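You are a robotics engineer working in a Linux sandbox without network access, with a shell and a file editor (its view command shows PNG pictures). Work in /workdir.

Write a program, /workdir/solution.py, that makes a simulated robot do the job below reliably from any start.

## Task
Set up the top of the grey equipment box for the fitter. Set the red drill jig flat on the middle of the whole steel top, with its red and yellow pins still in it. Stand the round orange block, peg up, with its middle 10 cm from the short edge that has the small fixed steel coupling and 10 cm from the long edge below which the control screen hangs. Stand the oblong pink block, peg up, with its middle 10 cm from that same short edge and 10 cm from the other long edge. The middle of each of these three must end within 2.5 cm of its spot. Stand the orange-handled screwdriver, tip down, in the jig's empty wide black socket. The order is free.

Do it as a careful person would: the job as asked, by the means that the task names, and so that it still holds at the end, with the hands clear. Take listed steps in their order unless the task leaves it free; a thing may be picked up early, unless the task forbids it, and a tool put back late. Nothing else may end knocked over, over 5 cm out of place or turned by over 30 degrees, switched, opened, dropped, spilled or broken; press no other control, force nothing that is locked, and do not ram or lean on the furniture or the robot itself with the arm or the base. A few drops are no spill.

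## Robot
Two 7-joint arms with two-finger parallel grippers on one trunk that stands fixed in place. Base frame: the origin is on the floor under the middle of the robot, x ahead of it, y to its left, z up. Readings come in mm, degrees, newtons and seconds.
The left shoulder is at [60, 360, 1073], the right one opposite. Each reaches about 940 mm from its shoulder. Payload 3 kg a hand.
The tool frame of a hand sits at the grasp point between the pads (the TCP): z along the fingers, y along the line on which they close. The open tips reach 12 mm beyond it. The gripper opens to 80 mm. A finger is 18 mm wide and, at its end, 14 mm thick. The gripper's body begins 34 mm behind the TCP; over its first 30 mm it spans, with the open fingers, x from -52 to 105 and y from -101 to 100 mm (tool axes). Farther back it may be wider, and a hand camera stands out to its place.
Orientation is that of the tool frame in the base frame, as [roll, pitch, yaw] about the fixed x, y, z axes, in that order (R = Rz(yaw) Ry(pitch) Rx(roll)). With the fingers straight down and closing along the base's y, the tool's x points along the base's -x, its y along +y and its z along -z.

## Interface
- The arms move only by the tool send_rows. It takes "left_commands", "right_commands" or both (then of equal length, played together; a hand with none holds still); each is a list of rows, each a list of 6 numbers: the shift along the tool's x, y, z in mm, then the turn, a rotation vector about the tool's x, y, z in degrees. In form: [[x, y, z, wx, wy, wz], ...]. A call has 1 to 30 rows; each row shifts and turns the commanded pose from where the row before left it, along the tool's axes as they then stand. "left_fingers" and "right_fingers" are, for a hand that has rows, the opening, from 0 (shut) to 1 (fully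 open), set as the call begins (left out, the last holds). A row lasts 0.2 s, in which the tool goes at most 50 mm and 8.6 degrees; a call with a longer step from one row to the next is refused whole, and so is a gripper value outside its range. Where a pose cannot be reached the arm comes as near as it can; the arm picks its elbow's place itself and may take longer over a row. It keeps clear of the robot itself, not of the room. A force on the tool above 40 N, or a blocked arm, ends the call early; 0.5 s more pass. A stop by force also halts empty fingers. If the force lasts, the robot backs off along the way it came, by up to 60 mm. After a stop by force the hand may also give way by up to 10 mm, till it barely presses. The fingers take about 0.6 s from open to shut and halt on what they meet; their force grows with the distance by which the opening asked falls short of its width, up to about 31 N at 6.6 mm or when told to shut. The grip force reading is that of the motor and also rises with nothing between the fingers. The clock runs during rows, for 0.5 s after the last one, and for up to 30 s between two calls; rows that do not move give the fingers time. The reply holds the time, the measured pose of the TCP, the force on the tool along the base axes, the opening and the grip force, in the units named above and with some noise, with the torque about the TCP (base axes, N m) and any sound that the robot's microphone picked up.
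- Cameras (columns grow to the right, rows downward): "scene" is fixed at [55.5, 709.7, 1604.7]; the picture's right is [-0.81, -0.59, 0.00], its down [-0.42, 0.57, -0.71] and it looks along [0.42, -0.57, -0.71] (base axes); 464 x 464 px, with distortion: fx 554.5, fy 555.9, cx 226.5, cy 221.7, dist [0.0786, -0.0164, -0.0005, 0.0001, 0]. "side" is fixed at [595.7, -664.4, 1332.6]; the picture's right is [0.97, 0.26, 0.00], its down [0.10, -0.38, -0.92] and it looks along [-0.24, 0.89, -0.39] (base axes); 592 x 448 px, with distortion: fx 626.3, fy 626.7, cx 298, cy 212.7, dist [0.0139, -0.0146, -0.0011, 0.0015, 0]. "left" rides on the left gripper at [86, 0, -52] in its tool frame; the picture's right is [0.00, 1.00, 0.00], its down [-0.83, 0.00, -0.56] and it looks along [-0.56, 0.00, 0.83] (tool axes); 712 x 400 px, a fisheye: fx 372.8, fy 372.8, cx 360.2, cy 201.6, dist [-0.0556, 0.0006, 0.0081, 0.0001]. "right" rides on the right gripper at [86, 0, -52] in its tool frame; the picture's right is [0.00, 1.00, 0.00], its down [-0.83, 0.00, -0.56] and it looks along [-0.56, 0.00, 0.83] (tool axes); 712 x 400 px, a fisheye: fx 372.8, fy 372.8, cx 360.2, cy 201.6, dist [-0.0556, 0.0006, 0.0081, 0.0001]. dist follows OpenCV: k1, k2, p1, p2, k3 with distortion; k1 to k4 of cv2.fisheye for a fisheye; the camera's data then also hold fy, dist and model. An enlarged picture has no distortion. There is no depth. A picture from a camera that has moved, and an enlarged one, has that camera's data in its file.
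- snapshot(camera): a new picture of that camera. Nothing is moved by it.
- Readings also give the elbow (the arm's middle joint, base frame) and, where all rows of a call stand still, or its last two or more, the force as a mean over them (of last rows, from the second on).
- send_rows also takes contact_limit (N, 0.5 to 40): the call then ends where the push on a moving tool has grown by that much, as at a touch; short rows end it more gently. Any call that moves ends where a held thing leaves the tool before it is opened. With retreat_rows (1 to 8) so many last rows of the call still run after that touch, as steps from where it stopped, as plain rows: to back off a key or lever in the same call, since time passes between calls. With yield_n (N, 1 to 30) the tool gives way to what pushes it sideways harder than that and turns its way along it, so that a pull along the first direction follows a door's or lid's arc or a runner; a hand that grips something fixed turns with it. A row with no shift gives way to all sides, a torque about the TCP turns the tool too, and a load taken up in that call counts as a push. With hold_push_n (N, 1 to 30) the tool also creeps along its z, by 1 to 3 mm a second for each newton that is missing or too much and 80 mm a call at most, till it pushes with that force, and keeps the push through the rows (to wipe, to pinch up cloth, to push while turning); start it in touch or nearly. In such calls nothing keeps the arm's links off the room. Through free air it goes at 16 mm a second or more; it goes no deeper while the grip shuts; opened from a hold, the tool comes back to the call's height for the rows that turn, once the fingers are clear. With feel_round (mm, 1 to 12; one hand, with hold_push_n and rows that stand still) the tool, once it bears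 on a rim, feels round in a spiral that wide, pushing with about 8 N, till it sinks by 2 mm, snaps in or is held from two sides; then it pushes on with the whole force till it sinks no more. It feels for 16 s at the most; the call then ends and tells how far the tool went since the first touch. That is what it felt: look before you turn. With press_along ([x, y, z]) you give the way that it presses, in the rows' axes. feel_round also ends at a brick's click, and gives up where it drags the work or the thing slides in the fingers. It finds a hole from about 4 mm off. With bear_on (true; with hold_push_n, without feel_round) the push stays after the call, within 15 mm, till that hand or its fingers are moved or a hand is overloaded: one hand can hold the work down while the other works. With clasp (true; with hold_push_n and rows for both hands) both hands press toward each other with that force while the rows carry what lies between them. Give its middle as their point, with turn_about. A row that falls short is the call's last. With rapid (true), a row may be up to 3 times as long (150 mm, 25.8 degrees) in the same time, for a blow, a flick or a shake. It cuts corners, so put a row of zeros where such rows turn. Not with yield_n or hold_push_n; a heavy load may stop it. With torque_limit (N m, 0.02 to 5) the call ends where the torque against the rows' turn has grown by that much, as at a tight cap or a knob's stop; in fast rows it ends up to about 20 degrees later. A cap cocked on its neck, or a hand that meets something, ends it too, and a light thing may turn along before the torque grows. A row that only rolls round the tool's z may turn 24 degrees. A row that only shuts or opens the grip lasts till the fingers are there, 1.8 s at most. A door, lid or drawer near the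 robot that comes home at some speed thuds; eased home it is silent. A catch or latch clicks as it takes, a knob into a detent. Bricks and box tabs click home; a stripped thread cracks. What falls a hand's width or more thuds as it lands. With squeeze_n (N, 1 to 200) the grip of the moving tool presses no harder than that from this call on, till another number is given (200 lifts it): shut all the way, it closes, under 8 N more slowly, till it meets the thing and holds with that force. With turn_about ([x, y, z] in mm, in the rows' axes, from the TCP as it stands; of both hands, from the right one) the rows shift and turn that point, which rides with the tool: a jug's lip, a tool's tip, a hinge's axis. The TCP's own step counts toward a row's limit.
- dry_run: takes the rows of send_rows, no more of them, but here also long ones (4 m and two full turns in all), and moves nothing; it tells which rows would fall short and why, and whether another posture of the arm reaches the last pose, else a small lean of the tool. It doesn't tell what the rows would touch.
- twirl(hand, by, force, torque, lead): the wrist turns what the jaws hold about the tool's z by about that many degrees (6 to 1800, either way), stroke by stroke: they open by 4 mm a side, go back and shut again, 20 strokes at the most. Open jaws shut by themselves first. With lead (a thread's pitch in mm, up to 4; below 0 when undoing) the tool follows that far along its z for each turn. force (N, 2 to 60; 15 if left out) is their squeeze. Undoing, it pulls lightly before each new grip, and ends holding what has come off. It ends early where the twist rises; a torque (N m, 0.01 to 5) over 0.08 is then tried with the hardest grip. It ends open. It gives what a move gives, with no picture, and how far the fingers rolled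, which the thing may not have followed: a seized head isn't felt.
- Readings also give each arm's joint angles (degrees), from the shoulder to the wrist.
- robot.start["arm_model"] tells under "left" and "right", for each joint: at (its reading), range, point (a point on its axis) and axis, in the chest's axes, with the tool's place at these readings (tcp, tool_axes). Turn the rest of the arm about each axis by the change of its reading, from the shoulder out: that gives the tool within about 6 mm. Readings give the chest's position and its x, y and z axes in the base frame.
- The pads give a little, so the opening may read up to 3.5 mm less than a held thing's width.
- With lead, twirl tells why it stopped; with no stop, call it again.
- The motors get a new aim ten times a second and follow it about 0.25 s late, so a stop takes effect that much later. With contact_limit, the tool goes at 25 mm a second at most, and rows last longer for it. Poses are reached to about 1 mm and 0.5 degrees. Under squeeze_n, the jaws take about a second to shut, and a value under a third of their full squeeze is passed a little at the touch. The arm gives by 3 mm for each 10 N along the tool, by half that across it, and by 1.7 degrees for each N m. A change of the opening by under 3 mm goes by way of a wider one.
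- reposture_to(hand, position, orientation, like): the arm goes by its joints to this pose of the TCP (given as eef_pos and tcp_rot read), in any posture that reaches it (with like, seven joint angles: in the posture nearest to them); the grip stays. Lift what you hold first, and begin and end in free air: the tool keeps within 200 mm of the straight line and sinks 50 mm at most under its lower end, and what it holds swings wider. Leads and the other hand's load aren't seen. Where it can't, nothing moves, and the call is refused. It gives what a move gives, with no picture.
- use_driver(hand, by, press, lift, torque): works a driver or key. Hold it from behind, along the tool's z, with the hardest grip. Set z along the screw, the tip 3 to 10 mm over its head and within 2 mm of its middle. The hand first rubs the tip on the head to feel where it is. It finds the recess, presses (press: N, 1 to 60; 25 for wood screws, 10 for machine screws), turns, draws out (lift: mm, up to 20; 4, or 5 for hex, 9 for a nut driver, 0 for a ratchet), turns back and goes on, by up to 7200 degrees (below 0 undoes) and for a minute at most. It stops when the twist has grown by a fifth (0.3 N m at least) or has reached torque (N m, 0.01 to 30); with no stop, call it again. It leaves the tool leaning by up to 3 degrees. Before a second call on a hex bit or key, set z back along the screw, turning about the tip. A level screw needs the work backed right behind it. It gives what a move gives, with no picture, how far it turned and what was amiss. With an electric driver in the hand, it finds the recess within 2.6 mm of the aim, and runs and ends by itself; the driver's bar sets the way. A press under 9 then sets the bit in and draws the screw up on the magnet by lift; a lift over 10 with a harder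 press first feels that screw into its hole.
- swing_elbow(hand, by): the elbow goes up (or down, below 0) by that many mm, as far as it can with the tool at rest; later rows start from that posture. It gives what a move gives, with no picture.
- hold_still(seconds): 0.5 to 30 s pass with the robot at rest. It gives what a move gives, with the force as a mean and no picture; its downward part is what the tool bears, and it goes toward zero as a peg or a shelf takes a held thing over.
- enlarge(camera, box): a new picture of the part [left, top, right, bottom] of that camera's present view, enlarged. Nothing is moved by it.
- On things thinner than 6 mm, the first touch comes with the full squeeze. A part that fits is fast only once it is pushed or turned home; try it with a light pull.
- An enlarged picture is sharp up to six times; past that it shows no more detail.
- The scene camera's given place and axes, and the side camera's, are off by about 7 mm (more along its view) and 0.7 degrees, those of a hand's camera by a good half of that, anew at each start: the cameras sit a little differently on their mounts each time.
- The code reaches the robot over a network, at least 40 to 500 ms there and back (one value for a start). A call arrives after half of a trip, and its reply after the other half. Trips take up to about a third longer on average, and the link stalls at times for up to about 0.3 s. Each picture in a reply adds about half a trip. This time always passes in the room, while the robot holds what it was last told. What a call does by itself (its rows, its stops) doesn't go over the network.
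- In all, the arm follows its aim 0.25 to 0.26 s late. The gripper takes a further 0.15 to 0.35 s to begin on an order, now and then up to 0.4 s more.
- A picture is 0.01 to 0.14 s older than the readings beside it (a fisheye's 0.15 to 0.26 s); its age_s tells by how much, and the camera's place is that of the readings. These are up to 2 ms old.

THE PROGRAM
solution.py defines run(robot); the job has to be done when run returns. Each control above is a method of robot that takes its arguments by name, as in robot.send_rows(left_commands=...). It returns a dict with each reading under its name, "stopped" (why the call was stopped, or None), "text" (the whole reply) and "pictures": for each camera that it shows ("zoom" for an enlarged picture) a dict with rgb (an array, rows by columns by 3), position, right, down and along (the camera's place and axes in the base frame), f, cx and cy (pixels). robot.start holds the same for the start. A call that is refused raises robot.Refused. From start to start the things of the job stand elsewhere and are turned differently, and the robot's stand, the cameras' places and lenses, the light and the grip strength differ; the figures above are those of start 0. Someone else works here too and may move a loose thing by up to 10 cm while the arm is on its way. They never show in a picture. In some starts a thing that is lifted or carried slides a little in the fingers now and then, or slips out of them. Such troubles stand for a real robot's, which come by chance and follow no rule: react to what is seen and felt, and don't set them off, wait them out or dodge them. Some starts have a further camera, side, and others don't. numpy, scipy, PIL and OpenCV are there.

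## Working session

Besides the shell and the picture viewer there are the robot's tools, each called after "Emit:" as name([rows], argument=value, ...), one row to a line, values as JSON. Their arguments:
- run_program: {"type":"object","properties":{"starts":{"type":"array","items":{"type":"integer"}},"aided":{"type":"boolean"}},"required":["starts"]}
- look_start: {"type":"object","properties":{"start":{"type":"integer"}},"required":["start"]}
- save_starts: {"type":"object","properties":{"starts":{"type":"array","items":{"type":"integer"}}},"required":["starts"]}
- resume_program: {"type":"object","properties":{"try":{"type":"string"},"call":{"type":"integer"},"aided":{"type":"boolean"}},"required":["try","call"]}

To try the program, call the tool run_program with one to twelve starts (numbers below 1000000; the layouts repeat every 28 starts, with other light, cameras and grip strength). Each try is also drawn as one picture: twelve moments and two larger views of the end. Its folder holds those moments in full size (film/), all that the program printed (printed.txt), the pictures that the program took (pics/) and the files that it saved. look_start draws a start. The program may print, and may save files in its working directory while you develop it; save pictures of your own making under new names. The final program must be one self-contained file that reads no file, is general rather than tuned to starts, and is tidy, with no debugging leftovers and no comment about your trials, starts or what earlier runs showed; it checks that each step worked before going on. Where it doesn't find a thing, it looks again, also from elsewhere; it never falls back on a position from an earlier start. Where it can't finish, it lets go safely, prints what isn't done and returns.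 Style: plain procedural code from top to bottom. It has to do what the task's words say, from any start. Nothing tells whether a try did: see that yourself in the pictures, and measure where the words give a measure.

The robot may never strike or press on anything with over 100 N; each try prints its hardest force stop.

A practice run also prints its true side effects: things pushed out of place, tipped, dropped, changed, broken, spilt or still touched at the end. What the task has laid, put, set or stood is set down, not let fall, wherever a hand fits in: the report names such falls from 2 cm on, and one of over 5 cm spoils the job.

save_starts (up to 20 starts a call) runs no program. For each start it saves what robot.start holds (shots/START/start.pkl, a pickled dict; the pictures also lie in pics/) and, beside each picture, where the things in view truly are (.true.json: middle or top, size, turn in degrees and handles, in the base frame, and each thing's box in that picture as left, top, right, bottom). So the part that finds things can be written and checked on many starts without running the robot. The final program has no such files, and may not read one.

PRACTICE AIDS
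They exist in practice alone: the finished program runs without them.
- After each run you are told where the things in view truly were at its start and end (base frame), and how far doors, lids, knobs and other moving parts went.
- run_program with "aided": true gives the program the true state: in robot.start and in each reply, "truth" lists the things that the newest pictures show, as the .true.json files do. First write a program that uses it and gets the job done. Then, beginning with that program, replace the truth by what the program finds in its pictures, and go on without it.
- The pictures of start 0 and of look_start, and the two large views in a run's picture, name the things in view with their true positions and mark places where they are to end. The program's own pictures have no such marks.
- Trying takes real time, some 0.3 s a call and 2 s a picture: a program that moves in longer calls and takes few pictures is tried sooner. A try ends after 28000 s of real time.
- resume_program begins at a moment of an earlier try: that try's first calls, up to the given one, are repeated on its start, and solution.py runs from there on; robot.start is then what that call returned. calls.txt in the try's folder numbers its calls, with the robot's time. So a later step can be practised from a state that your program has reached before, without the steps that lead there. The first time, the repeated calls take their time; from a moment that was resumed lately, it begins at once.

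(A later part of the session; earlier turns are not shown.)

View /tmp/sheet.png

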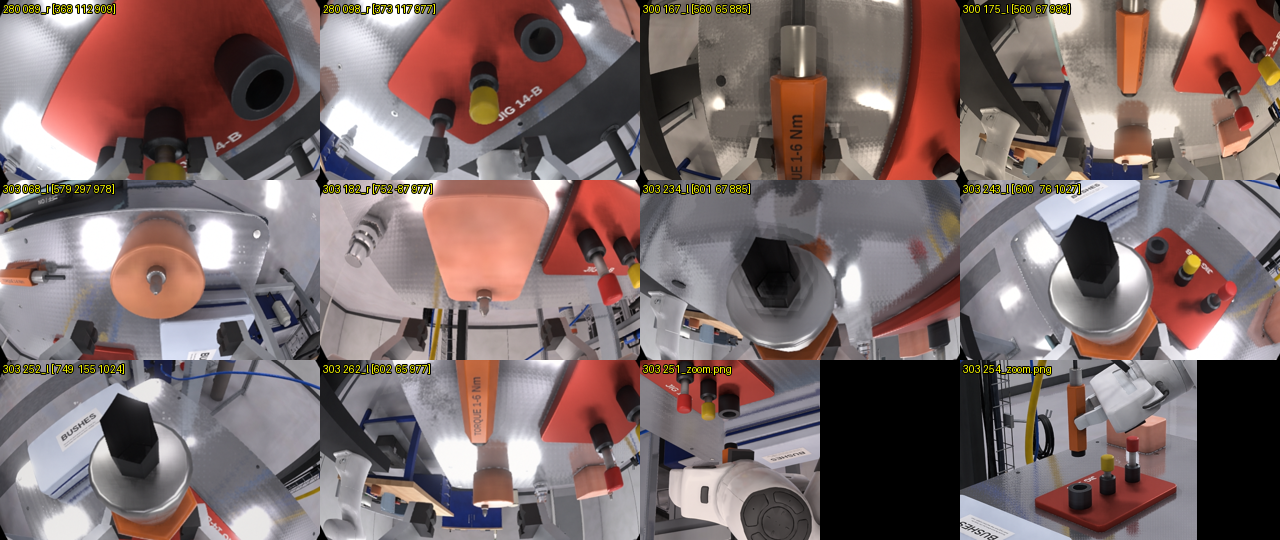

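```bash
cd /workdir; ls; ls runs | tail -30; cat build.sh; cat src/a_shapes.py src/b_arms.py
```

```text
__pycache__
build.sh
data
dev
pics
runs
shots
solution.py
src
src_bak4
src_bak5
start0
tools_list.py
tools_rel.py
v
019_start238
020_start235
020_start237
021_start239
021_start240
021_start241
021_start242
021_start243
021_start244
021_start245
021_start246
021_start247
021_start248
021_start263
021_start265
022_start244
023_start141
023_start239
023_start244
023_start247
024_start280
024_start284
024_start287
024_start293
024_start295
024_start297
024_start298
024_start300
024_start303
024_start305
#!/bin/bash
cd /workdir
cat src/*.py > solution.py
[ "$1" = d ] && cat dev/debug.py >> solution.py
python -m py_compile solution.py && wc -l solution.py
"""Set up the top of the equipment box: drill jig, round block, oblong block and screwdriver.

The cameras find the things by colour and fit their known shapes to the edges in the pictures. Each
thing is looked at again just before it is gripped, carried low round the others, set down by touch
and checked. Lengths are in mm, angles in degrees; a pose is a 4 x 4 matrix in the base frame.
"""
import itertools

import cv2
import numpy as np
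from scipy.sparse import coo_matrix, csgraph
from scipy.spatial import ConvexHull, cKDTree
from scipy.spatial.transform import Rotation

HANDS = ("left", "right")
JOB = ("round", "jig", "oblong", "driver")
BLOCKS = ("round", "oblong")
TITLES = {"round": "round block", "jig": "drill jig", "oblong": "oblong block", "driver": "screwdriver"}

# The steel top. In its frame the coupling is at the -y end, which puts the screen below the -x edge.
TOP_WIDTH, TOP_LENGTH, TOP_CORNER, TOP_HEIGHT = 450.0, 688.0, 40.0, 866.0
COUPLING = np.array([-4.0, 39.0 - TOP_LENGTH / 2, 0.0])
FROM_EDGE = 100.0
SPOTS = {"jig": (0.0, 0.0, 0.0),
         "round": (FROM_EDGE - TOP_WIDTH / 2, FROM_EDGE - TOP_LENGTH / 2, 0.0),
         "oblong": (TOP_WIDTH / 2 - FROM_EDGE, FROM_EDGE - TOP_LENGTH / 2, 0.0)}

# Points in the frames of the jig and of the screwdriver, whose y runs from mid-handle to the tip.
SOCKET_FLOOR, SOCKET_RIM = np.array([0.0, 65.0, 1.0]), np.array([0.0, 65.0, 42.5])
TIP = np.array([0.0, 109.8, 0.0])
HANDLE_RADIUS = 13.0
LEAN = 13.5  # of the screwdriver as it rests in the socket


# ---------------------------------------------------------------- geometry

def combinations(*choices):
    """One array for each list of choices; together they hold every way to take one from each."""
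    return np.array(list(itertools.product(*choices))).T


def frame(place=(0, 0, 0), spin=(0, 0, 0)):
    """Pose from a place and a rotation vector; either may be a stack."""
    place, spin = np.broadcast_arrays(np.asarray(place, float), np.asarray(spin, float))
    pose = np.tile(np.eye(4), place.shape[:-1] + (1, 1))
    pose[..., :3, :3] = Rotation.from_rotvec(np.radians(spin.reshape(-1, 3))).as_matrix().reshape(place.shape + (3,))
    pose[..., :3, 3] = place
    return pose


def spin_of(pose):
    rotations = Rotation.from_matrix(pose[..., :3, :3].reshape(-1, 3, 3))
    return rotations.as_rotvec(degrees=True).reshape(pose.shape[:-2] + (3,))


def azimuth(direction):
    return np.degrees(np.arctan2(direction[..., 1], direction[..., 0]))


def upward(amount):
    return np.multiply.outer(amount, [0.0, 0.0, 1.0])


def placed(pose, points):
    """Points of a frame (or of each of a stack of frames) in the base frame."""
    points = np.asarray(points, float)
    origin = pose[..., :3, 3] if points.ndim == 1 else pose[..., None, :3, 3]
    return points @ np.swapaxes(pose[..., :3, :3], -1, -2) + origin


def moved(pose, shift=(0, 0, 0), spin=(0, 0, 0)):
    """A pose shifted along the base axes and turned about its own origin."""
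    origin = pose[..., :3, 3]
    return frame(origin + shift, spin) @ frame(-origin) @ pose


def difference(first, last):
    return last[..., :3, 3] - first[..., :3, 3], spin_of(last @ np.linalg.inv(first))


def between(first, last, share):
    shift, spin = difference(first, last)
    return moved(first, shift * share, spin * share)


def hand_down(heading, tilt):
    """Tool axes with the fingers down, leaning by tilt towards heading and closing across it."""
    return frame(spin=upward(heading)) @ frame(spin=np.multiply.outer(180.0 - np.asarray(tilt), [0, 1, 0]))


def outline(width, length, corner):
    angle = np.radians(np.linspace(0, 90, 7))
    quarter = np.c_[width / 2 - corner + corner * np.cos(angle), length / 2 - corner + corner * np.sin(angle)]
    return np.vstack([quarter, quarter[::-1] * [-1, 1], -quarter, quarter[::-1] * [1, -1]])


def solid(corners, rounding, cue):
    """A convex part. Its cue lists mixes of red, green and blue, one of which drops off at its outline."""
    low, high = corners.min(0), corners.max(0)
    return {"corners": corners, "planes": np.unique(ConvexHull(corners).equations.round(4), axis=0),
            "middle": (low + high) / 2, "half": (high - low) / 2, "rounding": rounding, "cue": cue}


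def slab(width, length, corner, low, high, cue=None, bevel=0.5, at=(0, 0)):
    levels = (low, 0), (high - bevel, 0), (high - 0.3 * bevel, 0.3 * bevel), (high, bevel)
    rings = [np.insert(outline(width - 2 * inset, length - 2 * inset, corner - inset) + at, 2, z, axis=1)
             for z, inset in levels]
    return solid(np.vstack(rings), corner, cue)


def post(diameter, low, high, cue=None, bevel=0.5, at=(0, 0)):
    return slab(diameter, diameter, diameter / 2, low, high, cue, bevel, at)


def rod(diameter, start, end, cue=None, sides=16):
    angle = np.arange(sides) * 2 * np.pi / sides
    ring = np.c_[np.cos(angle), np.sin(angle)] * diameter / 2
    return solid(np.vstack([np.insert(ring, 1, y, axis=1) for y in (start, end)]), 0.0, cue)


def pad(side):
    ring = outline(18.9, 40.0, 6.0) - [0, 8.1]
    ring[:, 1] = np.maximum(ring[:, 1], -5.3)
    return solid(np.vstack([np.insert(ring, 1, side * y, axis=1) for y in (40.0, 48.6)]), 0.0, BLACK)


WARM, DARK, PALE, BLACK = [(1.0, -0.3, -0.7)], [(-1.0, 0.0, 0.0)], [(-0.6, 0.0, 1.0)], [(-0.33, -0.33, -0.33)]
LESS_RED = [(-0.6, 2.0, -1.4)]

# The part that the fingers hold comes first. Pegs are given at every place where they may stand.
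SHAPES = {
    "jig": [post(26.6, 12.3, 38.5, DARK), slab(149, 199.5, 12.4, 0, 12.3, WARM, 1.5),
            post(36.7, 12.3, 42.5, DARK, at=(0, 65)), post(26.6, 12.3, 38.5, DARK, at=(0, -65)),
            post(25, 42, 75), post(27, 42, 91, at=(0, -65))],
    "round": [post(76.3, 0, 60.2, WARM, 2), post(44, 59, 83)],
    "oblong": [slab(114.2, 70, 12, 0, 60.2, WARM, 2), post(16, 59, 83, at=(40, 0)), post(16, 59, 83, at=(-40, 0))],
    "driver": [rod(29.8, -49.2, 49.2, WARM + LESS_RED, 6), rod(21, -59.2, -49.2, DARK), rod(18, 49.2, 75.2),
               rod(6.8, 75.2, TIP[1], DARK)],
    "packs": [slab(229, 114, 12, 0, 49), slab(227, 112, 12, 49, 53, PALE, 2)],
    "coupling": [post(44, 0, 53)],
    "pads": [pad(1), pad(-1)],
    "room for the hand": [slab(216, 70, 10, 18, 80)],
}
FAR = 30.0  # gaps wider than this are all alike


def shell(lower, upper, spacing):
    """Points on the surface of a tapered box; each end is (x from, x to, y from, y to, z)."""
    lower, upper = np.array(lower, float), np.array(upper, float)
    sizes = np.abs([upper[1] - upper[0], upper[3] - upper[2], upper[4] - lower[4]])
    grid = combinations(*(np.linspace(0, 1, int(size / spacing) + 2) for size in sizes)).T
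    x, y, z = grid[(grid % 1 == 0).any(1)].T
    ends = lower + np.outer(z, upper - lower)
    return np.c_[ends[:, 0] + x * (ends[:, 1] - ends[:, 0]), ends[:, 2] + y * (ends[:, 3] - ends[:, 2]), ends[:, 4]]


def finger_points(opening):
    finger = np.vstack([shell((-3.5, 3.5, 0, 14, 12), (-8.5, 8.5, 0, 14, 9), 12),
                        shell((-9.5, 9.5, 0, 15, 5), (-10.5, 10.5, 0, 27, -34), 12)]) + [0, opening / 2, 0]
    return np.vstack([finger, finger * [1, -1, 1]])


# The rest of a hand, in the tool frame: body, side box, camera, camera stalk and wrist.
HAND_POINTS = np.vstack([shell((-20, 20, -102, 102, -34), (-30, 30, -102, 102, -110), 16),
                         shell((-52, -28, -20, 20, -40), (-52, -28, -20, 20, -80), 16),
                         shell((70, 106, -17, 17, -47), (70, 106, -17, 17, -84), 19),
                         shell((30, 70, -8, 8, -70), (30, 70, -8, 8, -95), 26),
                         shell((-48, 48, -70, 70, -115), (-48, 48, -48, 48, -260), 40)])
PAD_MIDDLE = 3.3  # along the tool's z


def thing_points(name):
    """Points along the lengthwise edges of a thing's parts."""
    points = []
    for part in SHAPES[name]:
        corners = part["corners"] - part["middle"]
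        if name == "driver":
            points += [corners * [1, share, 1] + part["middle"] for share in (0, 0.5, 1)]
        else:
            ring = corners[:28]
            points += [(ring + (np.roll(ring, 1, 0) - ring) * share) * [1, 1, level] + part["middle"]
                       for share in np.arange(8) / 8 for level in (-1, 0, 1)]
    points = np.vstack(points)
    return points[np.unique(np.round(points / 9), axis=0, return_index=True)[1]]


def gaps(things, points, skip=None):
    """Distance from each set of points to each part of the (name, pose) things: below 0 inside, FAR at most."""
    flat = points.reshape(-1, 3)
    found = [np.full(len(flat) // points.shape[-2], FAR)]
    for name, pose in things:
        corners = placed(pose, np.vstack([part["corners"] for part in SHAPES[name]]))
        near = np.flatnonzero(flat[:, 2] < corners[:, 2].max() + FAR)
        for axis in (0, 1):
            along = flat[near, axis]
            near = near[(along > corners[:, axis].min() - FAR) & (along < corners[:, axis].max() + FAR)]
        local = placed(np.linalg.inv(pose), flat[near])
        for part in SHAPES[name]:
            if part is not skip:
                x, y, z = (np.abs(local - part["middle"]) - part["half"]).T
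                aside = box_distance(x + part["rounding"], y + part["rounding"]) - part["rounding"]
                found.append(found[0].copy())
                np.minimum.at(found[-1], near // points.shape[-2], box_distance(aside, z))
    return np.reshape(found, (-1, *points.shape[:-2]))


def crowding(distances):
    """Cost of coming that near to each part."""
    return (30 / np.maximum(distances, 0.5) - 30 / FAR + 20 * np.maximum(-distances, 0)).sum(0)


def box_distance(first, second):
    return np.hypot(np.maximum(first, 0), np.maximum(second, 0)) + np.minimum(np.maximum(first, second), 0)


def inside_top(top, points):
    """How far points lie inside the rim of the top."""
    local = np.abs(placed(np.linalg.inv(top), points))
    return np.minimum(TOP_WIDTH / 2 - local[..., 0], TOP_LENGTH / 2 - local[..., 1])


# ---------------------------------------------------------------- arm geometry

EASY_JOINTS = np.array([0.0, 0.0, 0.0, 100.0, 0.0, 75.0, -45.0])


def other(hand):
    return HANDS[hand == "left"]


def read_arm(start, hand):
    model = start["arm_model"][hand]
    chest, axes = np.array(start["chest position"], float), np.array(start["chest axes"], float)
    axis = np.array(model["axis"], float) @ axes
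    axis /= np.linalg.norm(axis, axis=1, keepdims=True)
    tool = frame(chest + np.array(model["tcp"], float) @ axes)
    tool[:3, :3] = (np.array(model["tool_axes"], float) @ axes).T
    return {"at": np.array(model["at"], float), "range": np.array(model["range"], float), "tool": tool,
            "point": chest + np.array(model["point"], float) @ axes, "axis": axis,
            "other shoulder": chest + np.array(start["arm_model"][other(hand)]["point"][0], float) @ axes}


def forward(arm, joints):
    """Tool poses, and a point on each joint's axis with that axis, for a stack of joint angles."""
    chain = np.tile(np.eye(4), (len(joints), 1, 1))
    points, axes = [], []
    for point, axis, angle in zip(arm["point"], arm["axis"], np.radians(joints - arm["at"]).T):
        points.append(placed(chain, point))
        axes.append(chain[:, :3, :3] @ axis)
        twist = np.zeros((4, 4))
        twist[:3] = np.c_[np.cross(np.eye(3), axis), np.cross(point, axis)]
        angle = angle[:, None, None]
        chain = chain @ (np.eye(4) + np.sin(angle) * twist + (1 - np.cos(angle)) * (twist @ twist))
    return chain @ arm["tool"], np.stack(points, 1), np.stack(axes, 1)


def inverse(arm, tools, seeds=None, steps=30):
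    """Joint angles for a stack of tool poses, and the room left to joint limits and the other arm (below 0: none)."""
    low, high = arm["range"][:, 0] + 2, arm["range"][:, 1] - 2
    low[3] = 30
    if seeds is None:
        bearing, sense = azimuth(tools[:, :3, 3] - arm["point"][0]), np.sign(arm["axis"][0][2])
        seeds = np.tile(EASY_JOINTS, (len(tools), 1))
        seeds[:, 0] = sense * bearing
        seeds[:, 6] = (sense * (bearing + 90 - azimuth(tools[:, :3, 1])) + 225) % 360 - 225
    joints = np.array(np.broadcast_to(seeds, (len(tools), 7)))
    for step in range(steps + 1):
        reached, points, axes = forward(arm, joints)
        turn = tools[:, :3, :3] @ reached[:, :3, :3].swapaxes(1, 2)
        error = np.hstack([(tools - reached)[:, :3, 3] / 300, np.radians(spin_of(turn))])
        if step == steps:
            break
        rates = np.concatenate([np.cross(axes, reached[:, None, :3, 3] - points) / 300, axes], 2)
        jacobian = rates.swapaxes(1, 2)
        wish = (EASY_JOINTS - joints) * [0.05, 0.02, 0.2, 0, 0.03, 0, 0]
        wish += 0.5 * (np.clip(joints, low + 25, high - 25) - joints)
        wish = np.radians(wish)[..., None] * (step < steps - 5)
        change = rates @ np.linalg.solve(jacobian @ rates + 1e-3 * np.eye(6), error[..., None] - jacobian @ wish)
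        change = np.degrees(wish + change)[..., 0]
        joints = np.clip(joints + change / np.maximum(1, np.abs(change).max(1, keepdims=True) / 20), low, high)
    apart = np.linalg.norm((points[:, 5] - arm["other shoulder"])[:, :2], axis=1)
    room = np.minimum(np.minimum(joints - low, high - joints).min(1), (apart - 235) / 2)
    return joints, np.where(np.abs(error).max(1) < 0.003, room, -1.0)


def tool_pose(world, hand):
    reading = world["reading"]
    turn = Rotation.from_euler("xyz", reading[hand + "_tcp_rot"], degrees=True)
    return frame(reading[hand + "_eef_pos"], turn.as_rotvec(degrees=True))


def grip_pose(world, hand):
    """The tool pose, shifted to where the hand's camera sees the pads."""
    return tool_pose(world, hand) @ world["pad shifts"][hand]


def robot_balls(world):
    """Centres and radii of balls that cover both arms as they stand."""
    balls = []
    for hand in HANDS:
        reading, tool = world["reading"], tool_pose(world, hand)
        points = forward(world["arms"][hand], np.array([reading[hand + "_joint angles"]], float))[1][0]
        chain = [points[1], points[3], points[5], placed(tool, [0, 0, -230]), placed(tool, [0, 0, -160])]
        limbs = np.vstack([np.linspace(first, last, 8) for first, last in zip(chain, chain[1:])])
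        fingers = placed(tool, finger_points(reading[hand + "_width"]))
        for centres, radius in (limbs, 68), (placed(tool, HAND_POINTS), 12), (fingers, 6):
            balls.append(np.insert(centres, 3, radius, axis=1))
    return np.vstack(balls)
```

```bash
cd /workdir; cat src/c_vision.py
```

```text
# ---------------------------------------------------------------- pictures

def make_view(world, camera, picture):
    """A picture with its camera's data and, for each pixel, how far away the robot blocks the view."""
    view = {key: value for key, value in picture.items() if key != "rgb"}
    view.update(camera=camera, image=np.asarray(picture["rgb"], np.float32), frame=frame(picture["position"]))
    view["frame"][:3, :3] = np.column_stack([picture["right"], picture["down"], picture["along"]])
    view["blocked"] = np.full(view["image"].shape[:2], 1e4, np.float32)
    view["tool"] = tool_pose(world, camera) if camera in HANDS else None
    balls = robot_balls(world)
    local = placed(np.linalg.inv(camera_pose(world, view)), balls[:, :3])
    distances, pixels = np.linalg.norm(local, axis=1), project(world, view, balls[:, :3])
    for index in np.argsort(-distances):
        if local[index, 2] > 30 + balls[index, 3] and np.abs(pixels[index]).max() < 5e3:
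            radius = view["f"] * balls[index, 3] / distances[index]
            cv2.circle(view["blocked"], tuple(map(int, pixels[index])), int(radius) + 1, distances[index], -1)
    return view


def camera_pose(world, view):
    return view["frame"] @ frame(*np.split(world["mounts"][view["camera"]], 2))


def project(world, view, points):
    pose = camera_pose(world, view)
    local = (points - pose[:3, 3]) @ pose[:3, :3]
    flat = local[..., :2] / np.maximum(local[..., 2:], 1e-3)
    radius = np.maximum(np.hypot(flat[..., :1], flat[..., 1:]), 1e-9)
    dist, usable = view.get("dist"), radius < 3.0
    if dist is not None and view.get("model") == "fisheye":
        angle = np.arctan(radius)
        flat = flat * (angle * np.polyval([*dist[3::-1], 1], angle ** 2) / radius)
    elif dist is not None:
        usable, skew = radius < 1.1, np.array([dist[3], dist[2]])
        scale = np.polyval([dist[4], dist[1], dist[0], 1], radius ** 2) + 2 * (flat @ skew)[..., None]
        flat = flat * scale + radius ** 2 * skew
    return np.where(usable, flat * [view["f"], view.get("fy", view["f"])] + [view["cx"], view["cy"]], -1e4)


def sample(image, pixels, mode=cv2.INTER_LINEAR):
    return cv2.remap(image, pixels.astype(np.float32), None, mode, borderMode=cv2.BORDER_REPLICATE)


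def in_sight(view, points, pixels):
    """Which of a grid of points are in the picture and not behind the robot."""
    rows, columns = view["blocked"].shape
    inside = (pixels.min(-1) > 5) & (pixels[..., 0] < columns - 6) & (pixels[..., 1] < rows - 6)
    distance = np.linalg.norm(points - view["position"], axis=-1)
    return inside & (sample(view["blocked"], pixels, cv2.INTER_NEAREST) > distance)


def behind(origin, points, part, pose):
    """Which points a part hides from origin."""
    normals = part["planes"][:, :3] @ pose[:3, :3].T
    height = normals @ (origin - pose[:3, 3]) + part["planes"][:, 3]
    slope = (points - origin) @ normals.T + 1e-9
    crossing = -height / slope
    return np.where(slope < 0, crossing, 0).max(1) < np.where(slope > 0, crossing, 1).min(1)


# ---------------------------------------------------------------- fitting shapes to edges

def silhouette(view, camera, part, pose):
    """Points on the outline of a part as a camera sees it, with the directions outward and along."""
    corners = placed(pose, part["corners"])
    local = (corners - camera[:3, 3]) @ camera[:3, :3]
    if local[:, 2].min() < 15:
        return None
    order = cv2.convexHull((local[:, :2] / local[:, 2:]).astype(np.float32), returnPoints=False)[:, 0]
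    ring = corners[np.append(order, order[0])]
    run = np.r_[0, np.cumsum(np.linalg.norm(np.diff(ring, axis=0), axis=1))]
    count = int(np.clip(run[-1] * view["f"] / np.linalg.norm(local.mean(0)) / 4, 8, 200))
    at = (np.arange(count) + 0.5) * run[-1] / count
    side = np.searchsorted(run, at) - 1
    along = (ring[side + 1] - ring[side]) / np.diff(run)[side, None]
    points = ring[side] + along * (at - run[side])[:, None]
    outward = np.cross(along, points - camera[:3, 3])
    outward /= np.linalg.norm(outward, axis=1, keepdims=True)
    return points, outward * np.sign(((points - corners.mean(0)) * outward).sum(1, keepdims=True)), along


def find_edges(world, view, poses, name, reach):
    """A row for each visible outline point: place, outward, offset of the edge seen, pixels per mm, weight."""
    camera, found = camera_pose(world, view), [np.zeros((0, 9))]
    for part in SHAPES[name]:
        edge = None if part["cue"] is None else silhouette(view, camera, part, poses[name])
        if edge is None:
            continue
        points, outward, along = edge
        pixels, ahead, beyond = project(world, view, np.stack([points, points + 0.1 * along, points + 0.1 * outward]))
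        keep = in_sight(view, points[None], pixels[None])[0] & (points[:, 2] > world["height"] + 3)
        for thing, pose in poses.items():
            for blocker in SHAPES[thing]:
                if blocker is not part and keep.any():
                    keep[keep] = ~behind(camera[:3, 3], points[keep] + outward[keep], blocker, pose)
        if not keep.any():
            continue
        points, outward, pixels, ahead, beyond = (rows[keep] for rows in (points, outward, pixels, ahead, beyond))
        normal = (ahead - pixels)[:, ::-1] * [1, -1]
        normal /= np.maximum(np.linalg.norm(normal, axis=1, keepdims=True), 1e-9)
        scale = 10 * ((beyond - pixels) * normal).sum(1)
        normal, scale = normal * np.sign(scale)[:, None], np.maximum(np.abs(scale), 1e-6)
        half = int(np.clip(reach * np.median(scale), 3, 60) * 2)
        steps = np.arange(-half - 4, half + 5) * 0.5
        colours = sample(view["image"], pixels[:, None] + steps[:, None] * normal[:, None])
        profile = colours @ np.transpose(part["cue"])
        drop = sum(profile[:, 3 - k:-3 - k] - profile[:, 3 + k:len(steps) - 3 + k] for k in (1, 2, 3)).max(2) / 3
        peaks = drop[:, 1:-1] * (drop[:, 1:-1] >= np.maximum(drop[:, :-2], drop[:, 2:]))
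        best = 1 + np.argmax(peaks * (1 - 0.3 * (steps[4:-4] / steps[-5]) ** 2), 1)
        before, peak, after = (drop[np.arange(len(best)), best + k] for k in (-1, 0, 1))
        offset = steps[3 + best] + np.clip((after - before) / np.maximum(2 * peak - before - after, 1e-6), -2, 2) / 4
        weight = np.clip((peak - 8) / 25, 0, 1) * (peak >= np.maximum(before, after))
        found.append(np.c_[points, outward, offset / scale, scale, weight])
    return np.vstack(found)


# What a fit may change: shift along x, y, z and turn about them.
FLAT, SHIFT_ONLY = np.diag([1, 1, 0, 0, 0, 1]), np.diag([1, 1, 1, 0, 0, 0])
FREE, FIXED = np.eye(6), np.zeros((6, 6))
MOUNT_DOUBT = {"left": (4, 0.4), "right": (4, 0.4), "scene": (8, 0.7), "side": (8, 0.7)}


def fit(world, views, poses, names, reaches, freedom=FLAT, cameras=()):
    """Move the named poses onto the edges seen; with cameras, also their mounts and the top's height.

    Returns for each name how many outline points have an edge on them, and how many are in sight.
    """
    size = 6 * (len(names) + len(cameras)) + 1
    stiffness = np.concatenate([np.tile([0.05, 0.05, 0.05, 0.02, 0.02, 0.02], len(names)),
                                *(5 / np.repeat(MOUNT_DOUBT[camera], 3) ** 2 for camera in cameras), [0.05]])
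    for reach in reaches:
        edges, slopes, owners = [], [], []
        for view, (index, name) in itertools.product(views, enumerate(names)):
            edge = find_edges(world, view, poses, name, reach)
            points, outward, slope = edge[:, :3], edge[:, 3:6], np.zeros((len(edge), size))
            lever = np.radians(np.cross(points - poses[name][:3, 3], outward))
            slope[:, 6 * index:6 * index + 6] = np.c_[outward, lever] @ freedom
            if view["camera"] in cameras:
                at, camera = 6 * (len(names) + cameras.index(view["camera"])), camera_pose(world, view)
                lever = np.radians(np.cross(points - camera[:3, 3], outward))
                slope[:, at:at + 6] = -np.c_[outward @ camera[:3, :3], lever @ camera[:3, :3]]
                slope[:, -1] = outward[:, 2] * freedom.any()
            edges.append(edge)
            slopes.append(slope)
            owners += [index] * len(edge)
        slopes, (offsets, scales, weights) = np.vstack(slopes), np.vstack(edges)[:, 6:].T
        pull = -stiffness * np.concatenate([np.zeros(6 * len(names)), *(world["mounts"][c] for c in cameras), [0]])
        noise, step = np.hypot(0.25, 0.5 / scales), np.zeros(size)
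        for softness in (1.0, 0.5, 0.25, 0.12, 0.12):
            misfit = (offsets - slopes @ step) / np.maximum(1.5 * noise, softness * reach)
            weighted = slopes.T * weights / (noise * (1 + misfit ** 2)) ** 2
            step = np.linalg.solve(weighted @ slopes + np.diag(stiffness), weighted @ offsets + pull)
        changes = step[:-1].reshape(-1, 6)
        world["height"] += step[-1]
        for name, change in zip(names, changes):
            poses[name] = moved(poses[name], change[:3] + upward(step[-1]), change[3:])
        for camera, change in zip(cameras, changes[len(names):]):
            world["mounts"][camera] = world["mounts"][camera] + change
    on_edge = (weights > 0.2) & (np.abs(offsets - slopes @ step) < 1.2 + 1 / scales)
    return {name: (on_edge[np.equal(owners, index)].sum(), owners.count(index)) for index, name in enumerate(names)}


# ---------------------------------------------------------------- searching

# Usual value and spread of warmth, (red - blue) / red, and of hue, (green - blue) / (red - blue).
COLOURS = {"jig": (0.58, 0.18, 0.11, 0.10), "round": (0.47, 0.13, 0.35, 0.10),
           "oblong": (0.35, 0.13, 0.28, 0.10), "driver": (0.62, 0.22, 0.34, 0.10)}
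GLARE_WARMTH, GLARE_HUE = 0.09, 0.7  # what the blocks fade to where they glare
# Width, length, corner radius and height of the face that shows a thing's colour from above.
FACES = {"jig": (149, 199, 12, 12), "oblong": (114, 70, 12, 60), "round": (76, 76, 38, 60),
         "driver": (26, 98, 2, 18), "packs": (229, 114, 12, 53)}
CELL = 5.0


def likeness(view, name):
    """How well each pixel has the colour of a thing, from 0 to 1."""
    if name not in view:
        image = cv2.blur(view["image"], (2, 2))
        some = image[::4, ::4].reshape(-1, 3)
        level = some.mean(1)
        grey = np.vstack([some[(level > 60) & (level < 220) & (np.ptp(some, axis=1) < 0.3 * level)], [128] * 3])
        red, green, blue = np.moveaxis(image / np.median(grey / grey.mean(1, keepdims=True), 0), 2, 0)
        warmth, hue = (red - blue) / (red + 15), (green - blue) / np.maximum(red - blue, 1)
        for thing, (usual_warmth, warmth_spread, usual_hue, hue_spread) in COLOURS.items():
            glare = np.clip((image[..., 1] - 180) / 65, 0, 1) * (thing in BLOCKS)
            cold = (warmth - usual_warmth * (1 - glare) - GLARE_WARMTH * glare) / (warmth_spread * (1 - glare / 2))
            odd = (hue - usual_hue * (1 - glare) - GLARE_HUE * glare) / (hue_spread * (1 + 1.5 * glare))
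            view[thing] = np.float32(np.exp(-(cold ** 2 + odd ** 2) / 2) * (warmth > 0.12 - 0.08 * glare))
        view["packs"] = np.float32(np.clip((image @ PALE[0]) / np.median(grey @ PALE[0]) - 1, 0, 0.5) * 2)
    return view[name]


def ground_grid(middle, half, z, cell):
    line = np.arange(-half, half + 1, cell)
    return np.stack(np.broadcast_arrays(middle[0] + line[:, None], middle[1] + line, z), -1)


def stamp(width, length, corner, yaw, half):
    corners = placed(frame(spin=upward(yaw)), np.insert(outline(width, length, corner), 2, 0, axis=1))
    mask = np.zeros((2 * half + 1, 2 * half + 1), np.uint8)
    cv2.fillConvexPoly(mask, np.int32((corners[:, 1::-1] / CELL + half) * 16), 255, cv2.LINE_AA, 4)
    return np.float32(mask) / 255


def search_thing(world, views, name, middle, half):
    """Poses in which a thing's face, lying flat near middle, best covers its colour."""
    width, length, corner, z = FACES[name]
    grid = ground_grid(middle, half, world["height"] + z, CELL)
    total, seen = np.zeros((2, *grid.shape[:2]), np.float32)
    for view in views:
        pixels = project(world, view, grid)
        sight = in_sight(view, grid, pixels)
        total += sample(likeness(view, name), pixels) * sight
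        seen += sight
    evidence = total / (seen + 0.3)
    if "top" in world:
        evidence[inside_top(world["top"], grid) < -30] = 0
    for block in BLOCKS:
        if block != name and block in world["poses"] and block not in world["unsure"]:
            local = np.abs(placed(np.linalg.inv(world["poses"][block]), grid))
            evidence[(local[..., :2] < SHAPES[block][0]["half"][:2]).all(-1)] = 0
    size, matches = int(np.hypot(width, length) / 2 / CELL) + 5, []
    for yaw in range(0, 1 if name == "round" else 180, 6):
        face = stamp(width, length, corner, yaw, size)
        ring = stamp(width + 30, length + 30, corner + 15, yaw, size) - face
        kernel = face / face.sum() - 0.7 * ring / ring.sum()
        score = cv2.filter2D(evidence, -1, kernel, borderType=cv2.BORDER_CONSTANT)
        matches.append((score.max(), yaw, grid.reshape(-1, 3)[score.argmax()]))
    best = int(np.argmax([match[0] for match in matches]))
    choices = matches[best % 5::5] if name == "oblong" else [matches[best]]
    flips = (0, 180) if name in ("jig", "driver") else (0,)
    return [frame(place + upward(HANDLE_RADIUS * (name == "driver") - z), upward(yaw + flip))
            for score, yaw, place in choices for flip in flips if score > 0.08]


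def edge_field(world, views, grid, blur):
    """Edges that the views agree on in the plane of a grid, as complex numbers of twice their angle."""
    total, seen = np.zeros(grid.shape[:2], complex), np.zeros(grid.shape[:2])
    for view in views:
        pixels = project(world, view, grid)
        grey = sample(cv2.GaussianBlur(view["image"].mean(2), (0, 0), blur), pixels)
        grey = np.log(cv2.GaussianBlur(grey, (0, 0), 0.8) + 30)
        slope = cv2.Sobel(grey, -1, 0, 1) + 1j * cv2.Sobel(grey, -1, 1, 0)
        sight = cv2.erode(np.uint8(in_sight(view, grid, pixels)), np.ones((5, 5)))
        total += sight * slope ** 2 / (np.abs(slope) ** 2 + 0.2 ** 2)
        seen += sight
    return total / (seen + 1)


def search_top(world, views):
    """Pose of the outline of the top round the things found, and how well its weaker pair of sides shows."""
    ring = outline(TOP_WIDTH, TOP_LENGTH, TOP_CORNER) @ [1, 1j]
    ring = np.append(ring, ring[0])
    run = np.r_[0, np.cumsum(np.abs(np.diff(ring)))]
    rim = np.interp(np.linspace(0, run[-1], 560, endpoint=False), run, ring)
    across = -np.exp(2j * np.angle(np.roll(rim, -1) - np.roll(rim, 1)))

    places = np.array([world["poses"][name][:3, 3] for name in JOB if name not in world["unsure"]])
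    grid = ground_grid(np.median(places, 0), 747.5, world["height"], CELL)
    spectrum, matches = np.fft.fft2(edge_field(world, views, grid, 1.0)), []
    for turn in np.exp(1j * np.radians(np.arange(0, 180, 2))):
        kernel = np.zeros(spectrum.shape, complex)
        cells = np.round(rim * turn / CELL)
        kernel[cells.real.astype(int), cells.imag.astype(int)] = across * turn ** 2
        score = np.fft.ifft2(spectrum * np.fft.fft2(kernel).conj()).real / np.count_nonzero(kernel)
        for place in places:
            local = ((place - grid)[..., :2] @ [1, 1j]) / turn
            score -= 0.1 * ((np.abs(local.real) > TOP_WIDTH / 2) | (np.abs(local.imag) > TOP_LENGTH / 2))
        matches.append((score.max(), turn, grid.reshape(-1, 3)[score.argmax()]))
    _, rough_turn, middle = max(matches, key=lambda match: match[0])

    field = edge_field(world, views, ground_grid(middle, 450, world["height"], 2.0), 0.7)
    shifts, matches = (np.arange(-10, 11)[:, None] + 1j * np.arange(-10, 11)).ravel(), []
    for turn in rough_turn * np.exp(1j * np.radians(np.arange(-2, 2.1, 0.2))):
        cells = np.round((shifts[:, None] + rim * turn + 450 + 450j) / 2.0)
        match = (field[cells.real.astype(int), cells.imag.astype(int)] * np.conj(across * turn ** 2)).real
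        best = match.mean(1).argmax()
        matches.append((match[best], turn, shifts[best]))
    match, turn, shift = max(matches, key=lambda match: match[0].mean())
    strength = min(match[across.real > 0.9].mean(), match[across.real < -0.9].mean())
    return frame(middle + [shift.real, shift.imag, 0], upward(np.angle(turn, deg=True))), strength


def coupling_contrast(world, views, top):
    """How much more rugged the pictures are at the coupling's place than on the steel beside it."""
    middle, ratios = placed(top, COUPLING), []
    if gaps(world["poses"].items(), middle[None] + upward(10)).min() < 5:
        return 0.0
    for view in views:
        grey, ruggedness = np.log(view["image"].mean(2) + 30), []
        for offset in (0, 0, 22), (-70, 15, 0), (70, 15, 0):
            grid = ground_grid(placed(top, COUPLING + offset), 14, world["height"] + offset[2], 2.0)
            pixels = project(world, view, grid)
            ruggedness.append(sample(grey, pixels).std() if in_sight(view, grid, pixels).all() else np.nan)
        if not np.isnan(ruggedness).any():
            ratios.append(ruggedness[0] / (min(ruggedness[1:]) + 0.01))
    return np.median(ratios) if ratios else 0.0
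```

```bash
cd /workdir; cat src/d_move.py src/e_look.py
```

```text
# ---------------------------------------------------------------- moving

def command(world, name, **arguments):
    """Call one of the robot's controls. The poses of things in a hand go along with it."""
    hand, load = world["holding"] or (HANDS[0], ())
    before = tool_pose(world, hand)
    world["reading"] = getattr(world["robot"], name)(**arguments)
    for thing in load:
        world["poses"][thing] = tool_pose(world, hand) @ np.linalg.inv(before) @ world["poses"][thing]
    return world["reading"]


def miss(world, hand, pose):
    """How far the hand is from a pose, with a degree counted as 2 mm."""
    shift, spin = difference(grip_pose(world, hand), pose)
    return np.linalg.norm(shift) + 2 * np.linalg.norm(spin)


def follow(world, hand, poses, step=30.0, **options):
    """Take the hand through poses. False if it is stopped or falls short."""
    way = [grip_pose(world, hand)]
    for pose in poses:
        shift, spin = difference(way[-1], pose)
        count = int(max(np.linalg.norm(shift) / step, np.linalg.norm(spin) / 6)) + 1
        way += list(between(way[-1], pose, np.arange(1, count + 1)[:, None] / count))
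    for first in range(1, len(way), 30):
        part = np.array([grip_pose(world, hand), *way[first:first + 30]])
        tools = part @ np.linalg.inv(world["pad shifts"][hand])
        steps = np.linalg.inv(tools[:-1]) @ tools[1:]
        rows = np.c_[steps[:, :3, 3], spin_of(steps)].tolist()
        if command(world, "send_rows", **{hand + "_commands": rows}, **options)["stopped"]:
            return False
        if np.linalg.norm(difference(grip_pose(world, hand), part[-1])[0]) > 15 or miss(world, hand, part[-1]) > 20:
            return False
    return True


def settle(world, hand, pose):
    """Bring the hand exactly to a pose close by."""
    for _ in range(3):
        if miss(world, hand, pose) > 0.8:
            follow(world, hand, [pose], 15)
    return miss(world, hand, pose) < 4


def set_fingers(world, hand, opening):
    reading = command(world, "send_rows", **{hand + "_commands": [[0.0] * 6], hand + "_fingers": float(opening) / 80})
    return reading[hand + "_width"]


def skyline(world):
    """Height of the tallest thing on the top."""
    corners = [placed(pose, part["corners"]) for name, pose in world["poses"].items() for part in SHAPES[name]]
    return np.vstack([*corners, upward([world["height"] + 90])])[:, 2].max()


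def above(world, hand, poses):
    """The poses raised just clear of all things, and further to where the arm may travel by its joints."""
    lowest = placed(poses, np.vstack([HAND_POINTS, finger_points(80)]))[..., 2].min(-1)
    inward = (world["arms"][hand]["point"][0] - poses[..., :3, 3]) * [1, 1, 0]
    reach = np.linalg.norm(inward, axis=-1, keepdims=True)
    clear = moved(poses, upward(np.maximum(skyline(world) + 8 - lowest, 0)))
    rise = np.maximum(skyline(world) + 70 + 60 * (poses[..., 2, 2] > -0.8) - lowest, 0)
    return clear, moved(poses, upward(rise) + inward / reach * 45 * (reach > 600) * (rise > 0)[..., None])


def drawn_back(poses):
    """Where the hand goes first on letting go: straight up, or back and up if it lies on its side."""
    return moved(poses, upward(30) - 48 * poses[..., :3, 2] * (poses[..., 2:3, 2] > -0.8))


def travel(world, hand, pose, joints):
    """Rise clear of the things, then go by the joints to a pose in free air."""
    clear, high = above(world, hand, grip_pose(world, hand))
    if miss(world, hand, high) > 8:
        follow(world, hand, [clear, high])
    if miss(world, hand, above(world, hand, grip_pose(world, hand))[0]) > 1:
        return False
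    tool = pose @ np.linalg.inv(world["pad shifts"][hand])
    angles = Rotation.from_matrix(tool[:3, :3]).as_euler("xyz", degrees=True)
    world["parked"].discard(hand)
    try:
        command(world, "reposture_to", hand=hand, position=tool[:3, 3].tolist(), orientation=angles.tolist(),
                like=joints.tolist())
    except world["robot"].Refused:
        return False
    return miss(world, hand, pose) < 15


def travel_to_best(world, hand, poses, costs):
    """Travel to the cheapest of some poses that the arm reaches with ease."""
    joints, room = inverse(world["arms"][hand], poses)
    order = [index for index in np.argsort(costs) if room[index] > 8 and np.isfinite(costs[index])]
    return any(travel(world, hand, poses[index], joints[index]) for index in order[:3])


def park(world, hand):
    """Put a hand high up on its own side, with its camera on the middle of the top."""
    if hand not in world["parked"]:
        side, middle = (1 if hand == "left" else -1), world["middle"]
        place = np.array([420.0, side * np.clip(side * middle[1] + 450, 400, 600), world["height"] + 400])
        sight = middle - place
        slant = np.degrees(np.arctan2(np.linalg.norm(sight[:2]), -sight[2]))
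        swings, tilts = combinations(range(-60, 61, 10), range(0, 31, 5))
        poses = frame(place) @ hand_down(azimuth(sight) + swings, tilts)
        if travel_to_best(world, hand, poses, np.abs(swings) + np.abs(slant - 30 - tilts)):
            world["parked"].add(hand)
    return hand in world["parked"]


def aim_camera(world, hand, target, distance, heading, tilt):
    """Point a hand's camera at a target, as nearly from the given distance and direction as the arm can."""
    swings, tilts, farther = combinations(range(-90, 91, 15), range(-30, 31, 10), (1, 1.25, 1.5))
    sight = np.array([86, 0, -52]) + np.outer(distance * farther, [-0.43, 0, 0.9])
    poses = frame(target) @ hand_down(heading + swings, tilts) @ frame(-sight)
    x, y, z = poses[:, :3, 3].T
    allowed = (z > skyline(world) + 85) & (x > 280) & (y * (1 if hand == "left" else -1) > -200)
    costs = np.where(allowed, np.abs(swings) + np.abs(tilts - tilt) + 80 * (farther - 1), np.inf)
    return park(world, other(hand)) and travel_to_best(world, hand, poses, costs)


# ---------------------------------------------------------------- looking

def take_views(world, cameras, zoom_on=None):
    """New pictures; with zoom_on, a camera that is far from that point gives an enlarged one."""
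    command(world, "hold_still", seconds=0.5)
    views = []
    for camera in cameras:
        view = make_view(world, camera, world["robot"].snapshot(camera=camera)["pictures"][camera])
        if zoom_on is not None and np.linalg.norm(zoom_on - view["position"]) > 300:
            pixel, half = project(world, view, zoom_on), 140 * view["f"] / np.linalg.norm(zoom_on - view["position"])
            size = view["blocked"].shape[::-1]
            if (pixel > 0).all() and (pixel < size).all():
                box = np.clip([pixel - half, pixel + half], 0, size).astype(int).ravel().tolist()
                view = make_view(world, camera, world["robot"].enlarge(camera=camera, box=box)["pictures"]["zoom"])
        views.append(view)
    return views


def freedoms(world, name, seed):
    """The ways in which a thing may differ from a guess, likeliest first, each with the guess made to suit."""
    if name != "driver":
        return [(FLAT, seed)]
    if world["holding"]:
        across = grip_pose(world, world["holding"][0])[:3, 1]
        skew_axis = np.cross(across, seed[:3, 1])
        skew_axis /= np.linalg.norm(skew_axis)
        between_pads = FREE - np.outer(np.r_[0, 0, 0, skew_axis], np.r_[0, 0, 0, skew_axis])
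        return [(between_pads, moved(seed, spin=skew_axis * np.degrees(np.arcsin(across @ seed[:3, 1]))))]
    lying = abs(seed[2, 1]) < 0.01 and abs(seed[2, 3] - world["height"] - HANDLE_RADIUS) < 1.5
    return [(FLAT, seed), (FREE, seed)] if lying else [(FREE, seed)]


def try_pose(world, views, name, seed, reaches=(20, 12, 8, 4, 2)):
    """Fit a thing from a guess. Returns the share of its outline that is seen to match, its size, and the pose."""
    trials = []
    for freedom, guess in freedoms(world, name, seed):
        if not trials or trials[0][0] < 0.65:
            poses = {thing: pose for thing, pose in world["poses"].items() if thing not in world["unsure"]}
            poses[name] = guess
            matched, count = fit(world, views, poses, [name], reaches, freedom)[name]
            trials.append((matched / (count + 10) - 0.1 * len(trials), count, poses[name]))
    return max(trials, key=lambda trial: trial[0])


def guesses(world, views, name):
    """Poses from which to look for a thing that isn't just where it was thought to be."""
    old, seeds = world["poses"].get(name), []
    if name == "driver" and world["holding"]:
        across = grip_pose(world, world["holding"][0])[:3, 1]
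        return [*(moved(old, old[:3, 1] * slide) for slide in (-30, -15, 15, 30)),
                *(moved(old, spin=across * angle) for angle in (-24, -12, 12, 24))]
    if name == "driver" and "jig" in world["poses"] and "top" in world:
        pivot = frame(placed(world["poses"]["jig"], SOCKET_FLOOR) + upward(32))
        seeds += [pivot @ frame(spin=upward(heading)) @ frame(spin=[LEAN - 90, 0, 0]) @ frame([0, 32, 0] - TIP)
                  for heading in range(0, 360, 30)]
    known = old is not None and name not in world["unsure"]
    if known:
        seeds += search_thing(world, views, name, old[:3, 3], 220)
    if not known or "top" not in world:
        seeds += search_thing(world, views, name, world["middle"], 450 if "top" in world else 700)
    return seeds


def differs(name, first, last):
    """Whether two poses of a thing are farther apart than a fit to poor views may err."""
    shift, spin = difference(first, last)
    return np.linalg.norm(shift) > 8 or np.linalg.norm(spin) > 8 and name != "round"


def update(world, views, name, wanted, enough=0.5):
    """Bring a thing's pose up to date. A wanted thing that doesn't show clearly is marked as unsure.

    A thing that is only seen in passing keeps its pose unless the pictures clearly show that it has moved.
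    """
    best = (0.0, 0, None)
    if name in world["poses"]:
        best = try_pose(world, views, name, world["poses"][name], (8, 4, 2, 1.5))
        if not wanted and best[1] < (80 if best[0] > 0.5 else 30):
            return
    if best[0] < (0.8 if wanted else 0.65):
        for seed in guesses(world, views, name):
            trial = try_pose(world, views, name, seed)
            if trial[0] > best[0] + 0.03 and trial[1] >= max(30 if wanted else 80, 0.5 * best[0] * best[1]):
                best = trial
    if best[0] > enough:
        if wanted or name in world["unsure"] or differs(name, world["poses"][name], best[2]):
            world["poses"][name] = best[2]
        world["unsure"].discard(name)
    elif wanted:
        world["unsure"].add(name)


def look(world, wanted, cameras=HANDS, zoom_on=None):
    """Take pictures and update all things. True if the wanted ones were seen."""
    views = take_views(world, cameras, zoom_on)
    for name in FACES:
        update(world, views, name, name in wanted)
    return not world["unsure"] & set(wanted)


def calibrate_pads(world, hand, views):
    """Measure where the open pads are in the tool frame, as this hand's camera sees them."""
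    shifts = []
    for view in views:
        if view["camera"] == hand:
            poses = {"pads": view["tool"]}
            bare = dict(view, blocked=np.full_like(view["blocked"], 1e4))
            matched, count = fit(world, [bare], poses, ["pads"], (5, 3, 2, 1, 1), SHIFT_ONLY)["pads"]
            if matched > 0.6 * count > 0:
                shifts.append(placed(np.linalg.inv(view["tool"]), poses["pads"][:3, 3]))
    if shifts:
        world["pad shifts"][hand] = frame(np.median(shifts, 0))


def survey(world, views, swing):
    """Add pictures from several sides, calibrate the cameras on the things, and find the top and its coupling."""
    for name in FACES:
        update(world, views, name, True, 0.2)
    if not set(JOB) - world["unsure"]:
        world["middle"] = world["middle"] + [0, 8 * swing, 0]
    else:
        world["middle"] = search_top(world, views)[0][:3, 3]
    centre = world["poses"]["jig"][:3, 3] if "jig" in world["poses"] else world["middle"]
    for hand, side in zip(HANDS[::-1], (-1, 1)):
        bearing = azimuth(centre - world["arms"][hand]["point"][0]) + swing
        for aim in ((world["middle"] + [0, 120 * side, 0], 480, swing, -25), (centre, 280, bearing - 80, -15),
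                    (centre, 260, bearing, 15), (centre, 280, bearing + 80, -15)):
            if aim_camera(world, hand, *aim):
                views += take_views(world, [hand])

    for enough in (0.2, 0.45):
        for name in FACES:
            update(world, views, name, True, enough)
        names = [name for name in JOB if name not in world["unsure"]]
        if not names:
            return False
        far = [view for view in views if view["camera"] not in HANDS]
        fit(world, far, world["poses"], names, (45, 30, 18, 10), FIXED, world["cameras"])
        fit(world, views, world["poses"], names, (10, 6, 3, 2, 1.5, 1.5), FLAT, world["cameras"])
    for hand in HANDS:
        calibrate_pads(world, hand, views)

    top, strength = search_top(world, views)
    ends = [top, top @ frame(spin=upward(180))]
    contrasts = [coupling_contrast(world, views, end) for end in ends]
    if strength < 0.1 or max(contrasts) < max(3, 1.5 * min(contrasts)):
        return False
    world["top"] = ends[np.argmax(contrasts)]
    world["middle"] = top[:3, 3]
    world["poses"]["coupling"] = world["top"] @ frame(COUPLING)
    update(world, views, "packs", True, 0.45)
    return True


def look_elsewhere(world, name, attempt):
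    """Look for a thing with both hands, from sides that change with each attempt."""
    target = world["poses"][name][:3, 3] if name in world["poses"] and attempt % 2 == 0 else world["middle"]
    views = []
    for hand, side in zip(HANDS, (1, -1)):
        if aim_camera(world, hand, target, 330 + 120 * (attempt % 2), side * (35 * attempt % 140 - 70), -10):
            views += take_views(world, [hand])
    views += take_views(world, [camera for camera in world["cameras"] if camera not in HANDS])
    for thing in FACES:
        update(world, views, thing, thing == name or thing in world["unsure"])
```

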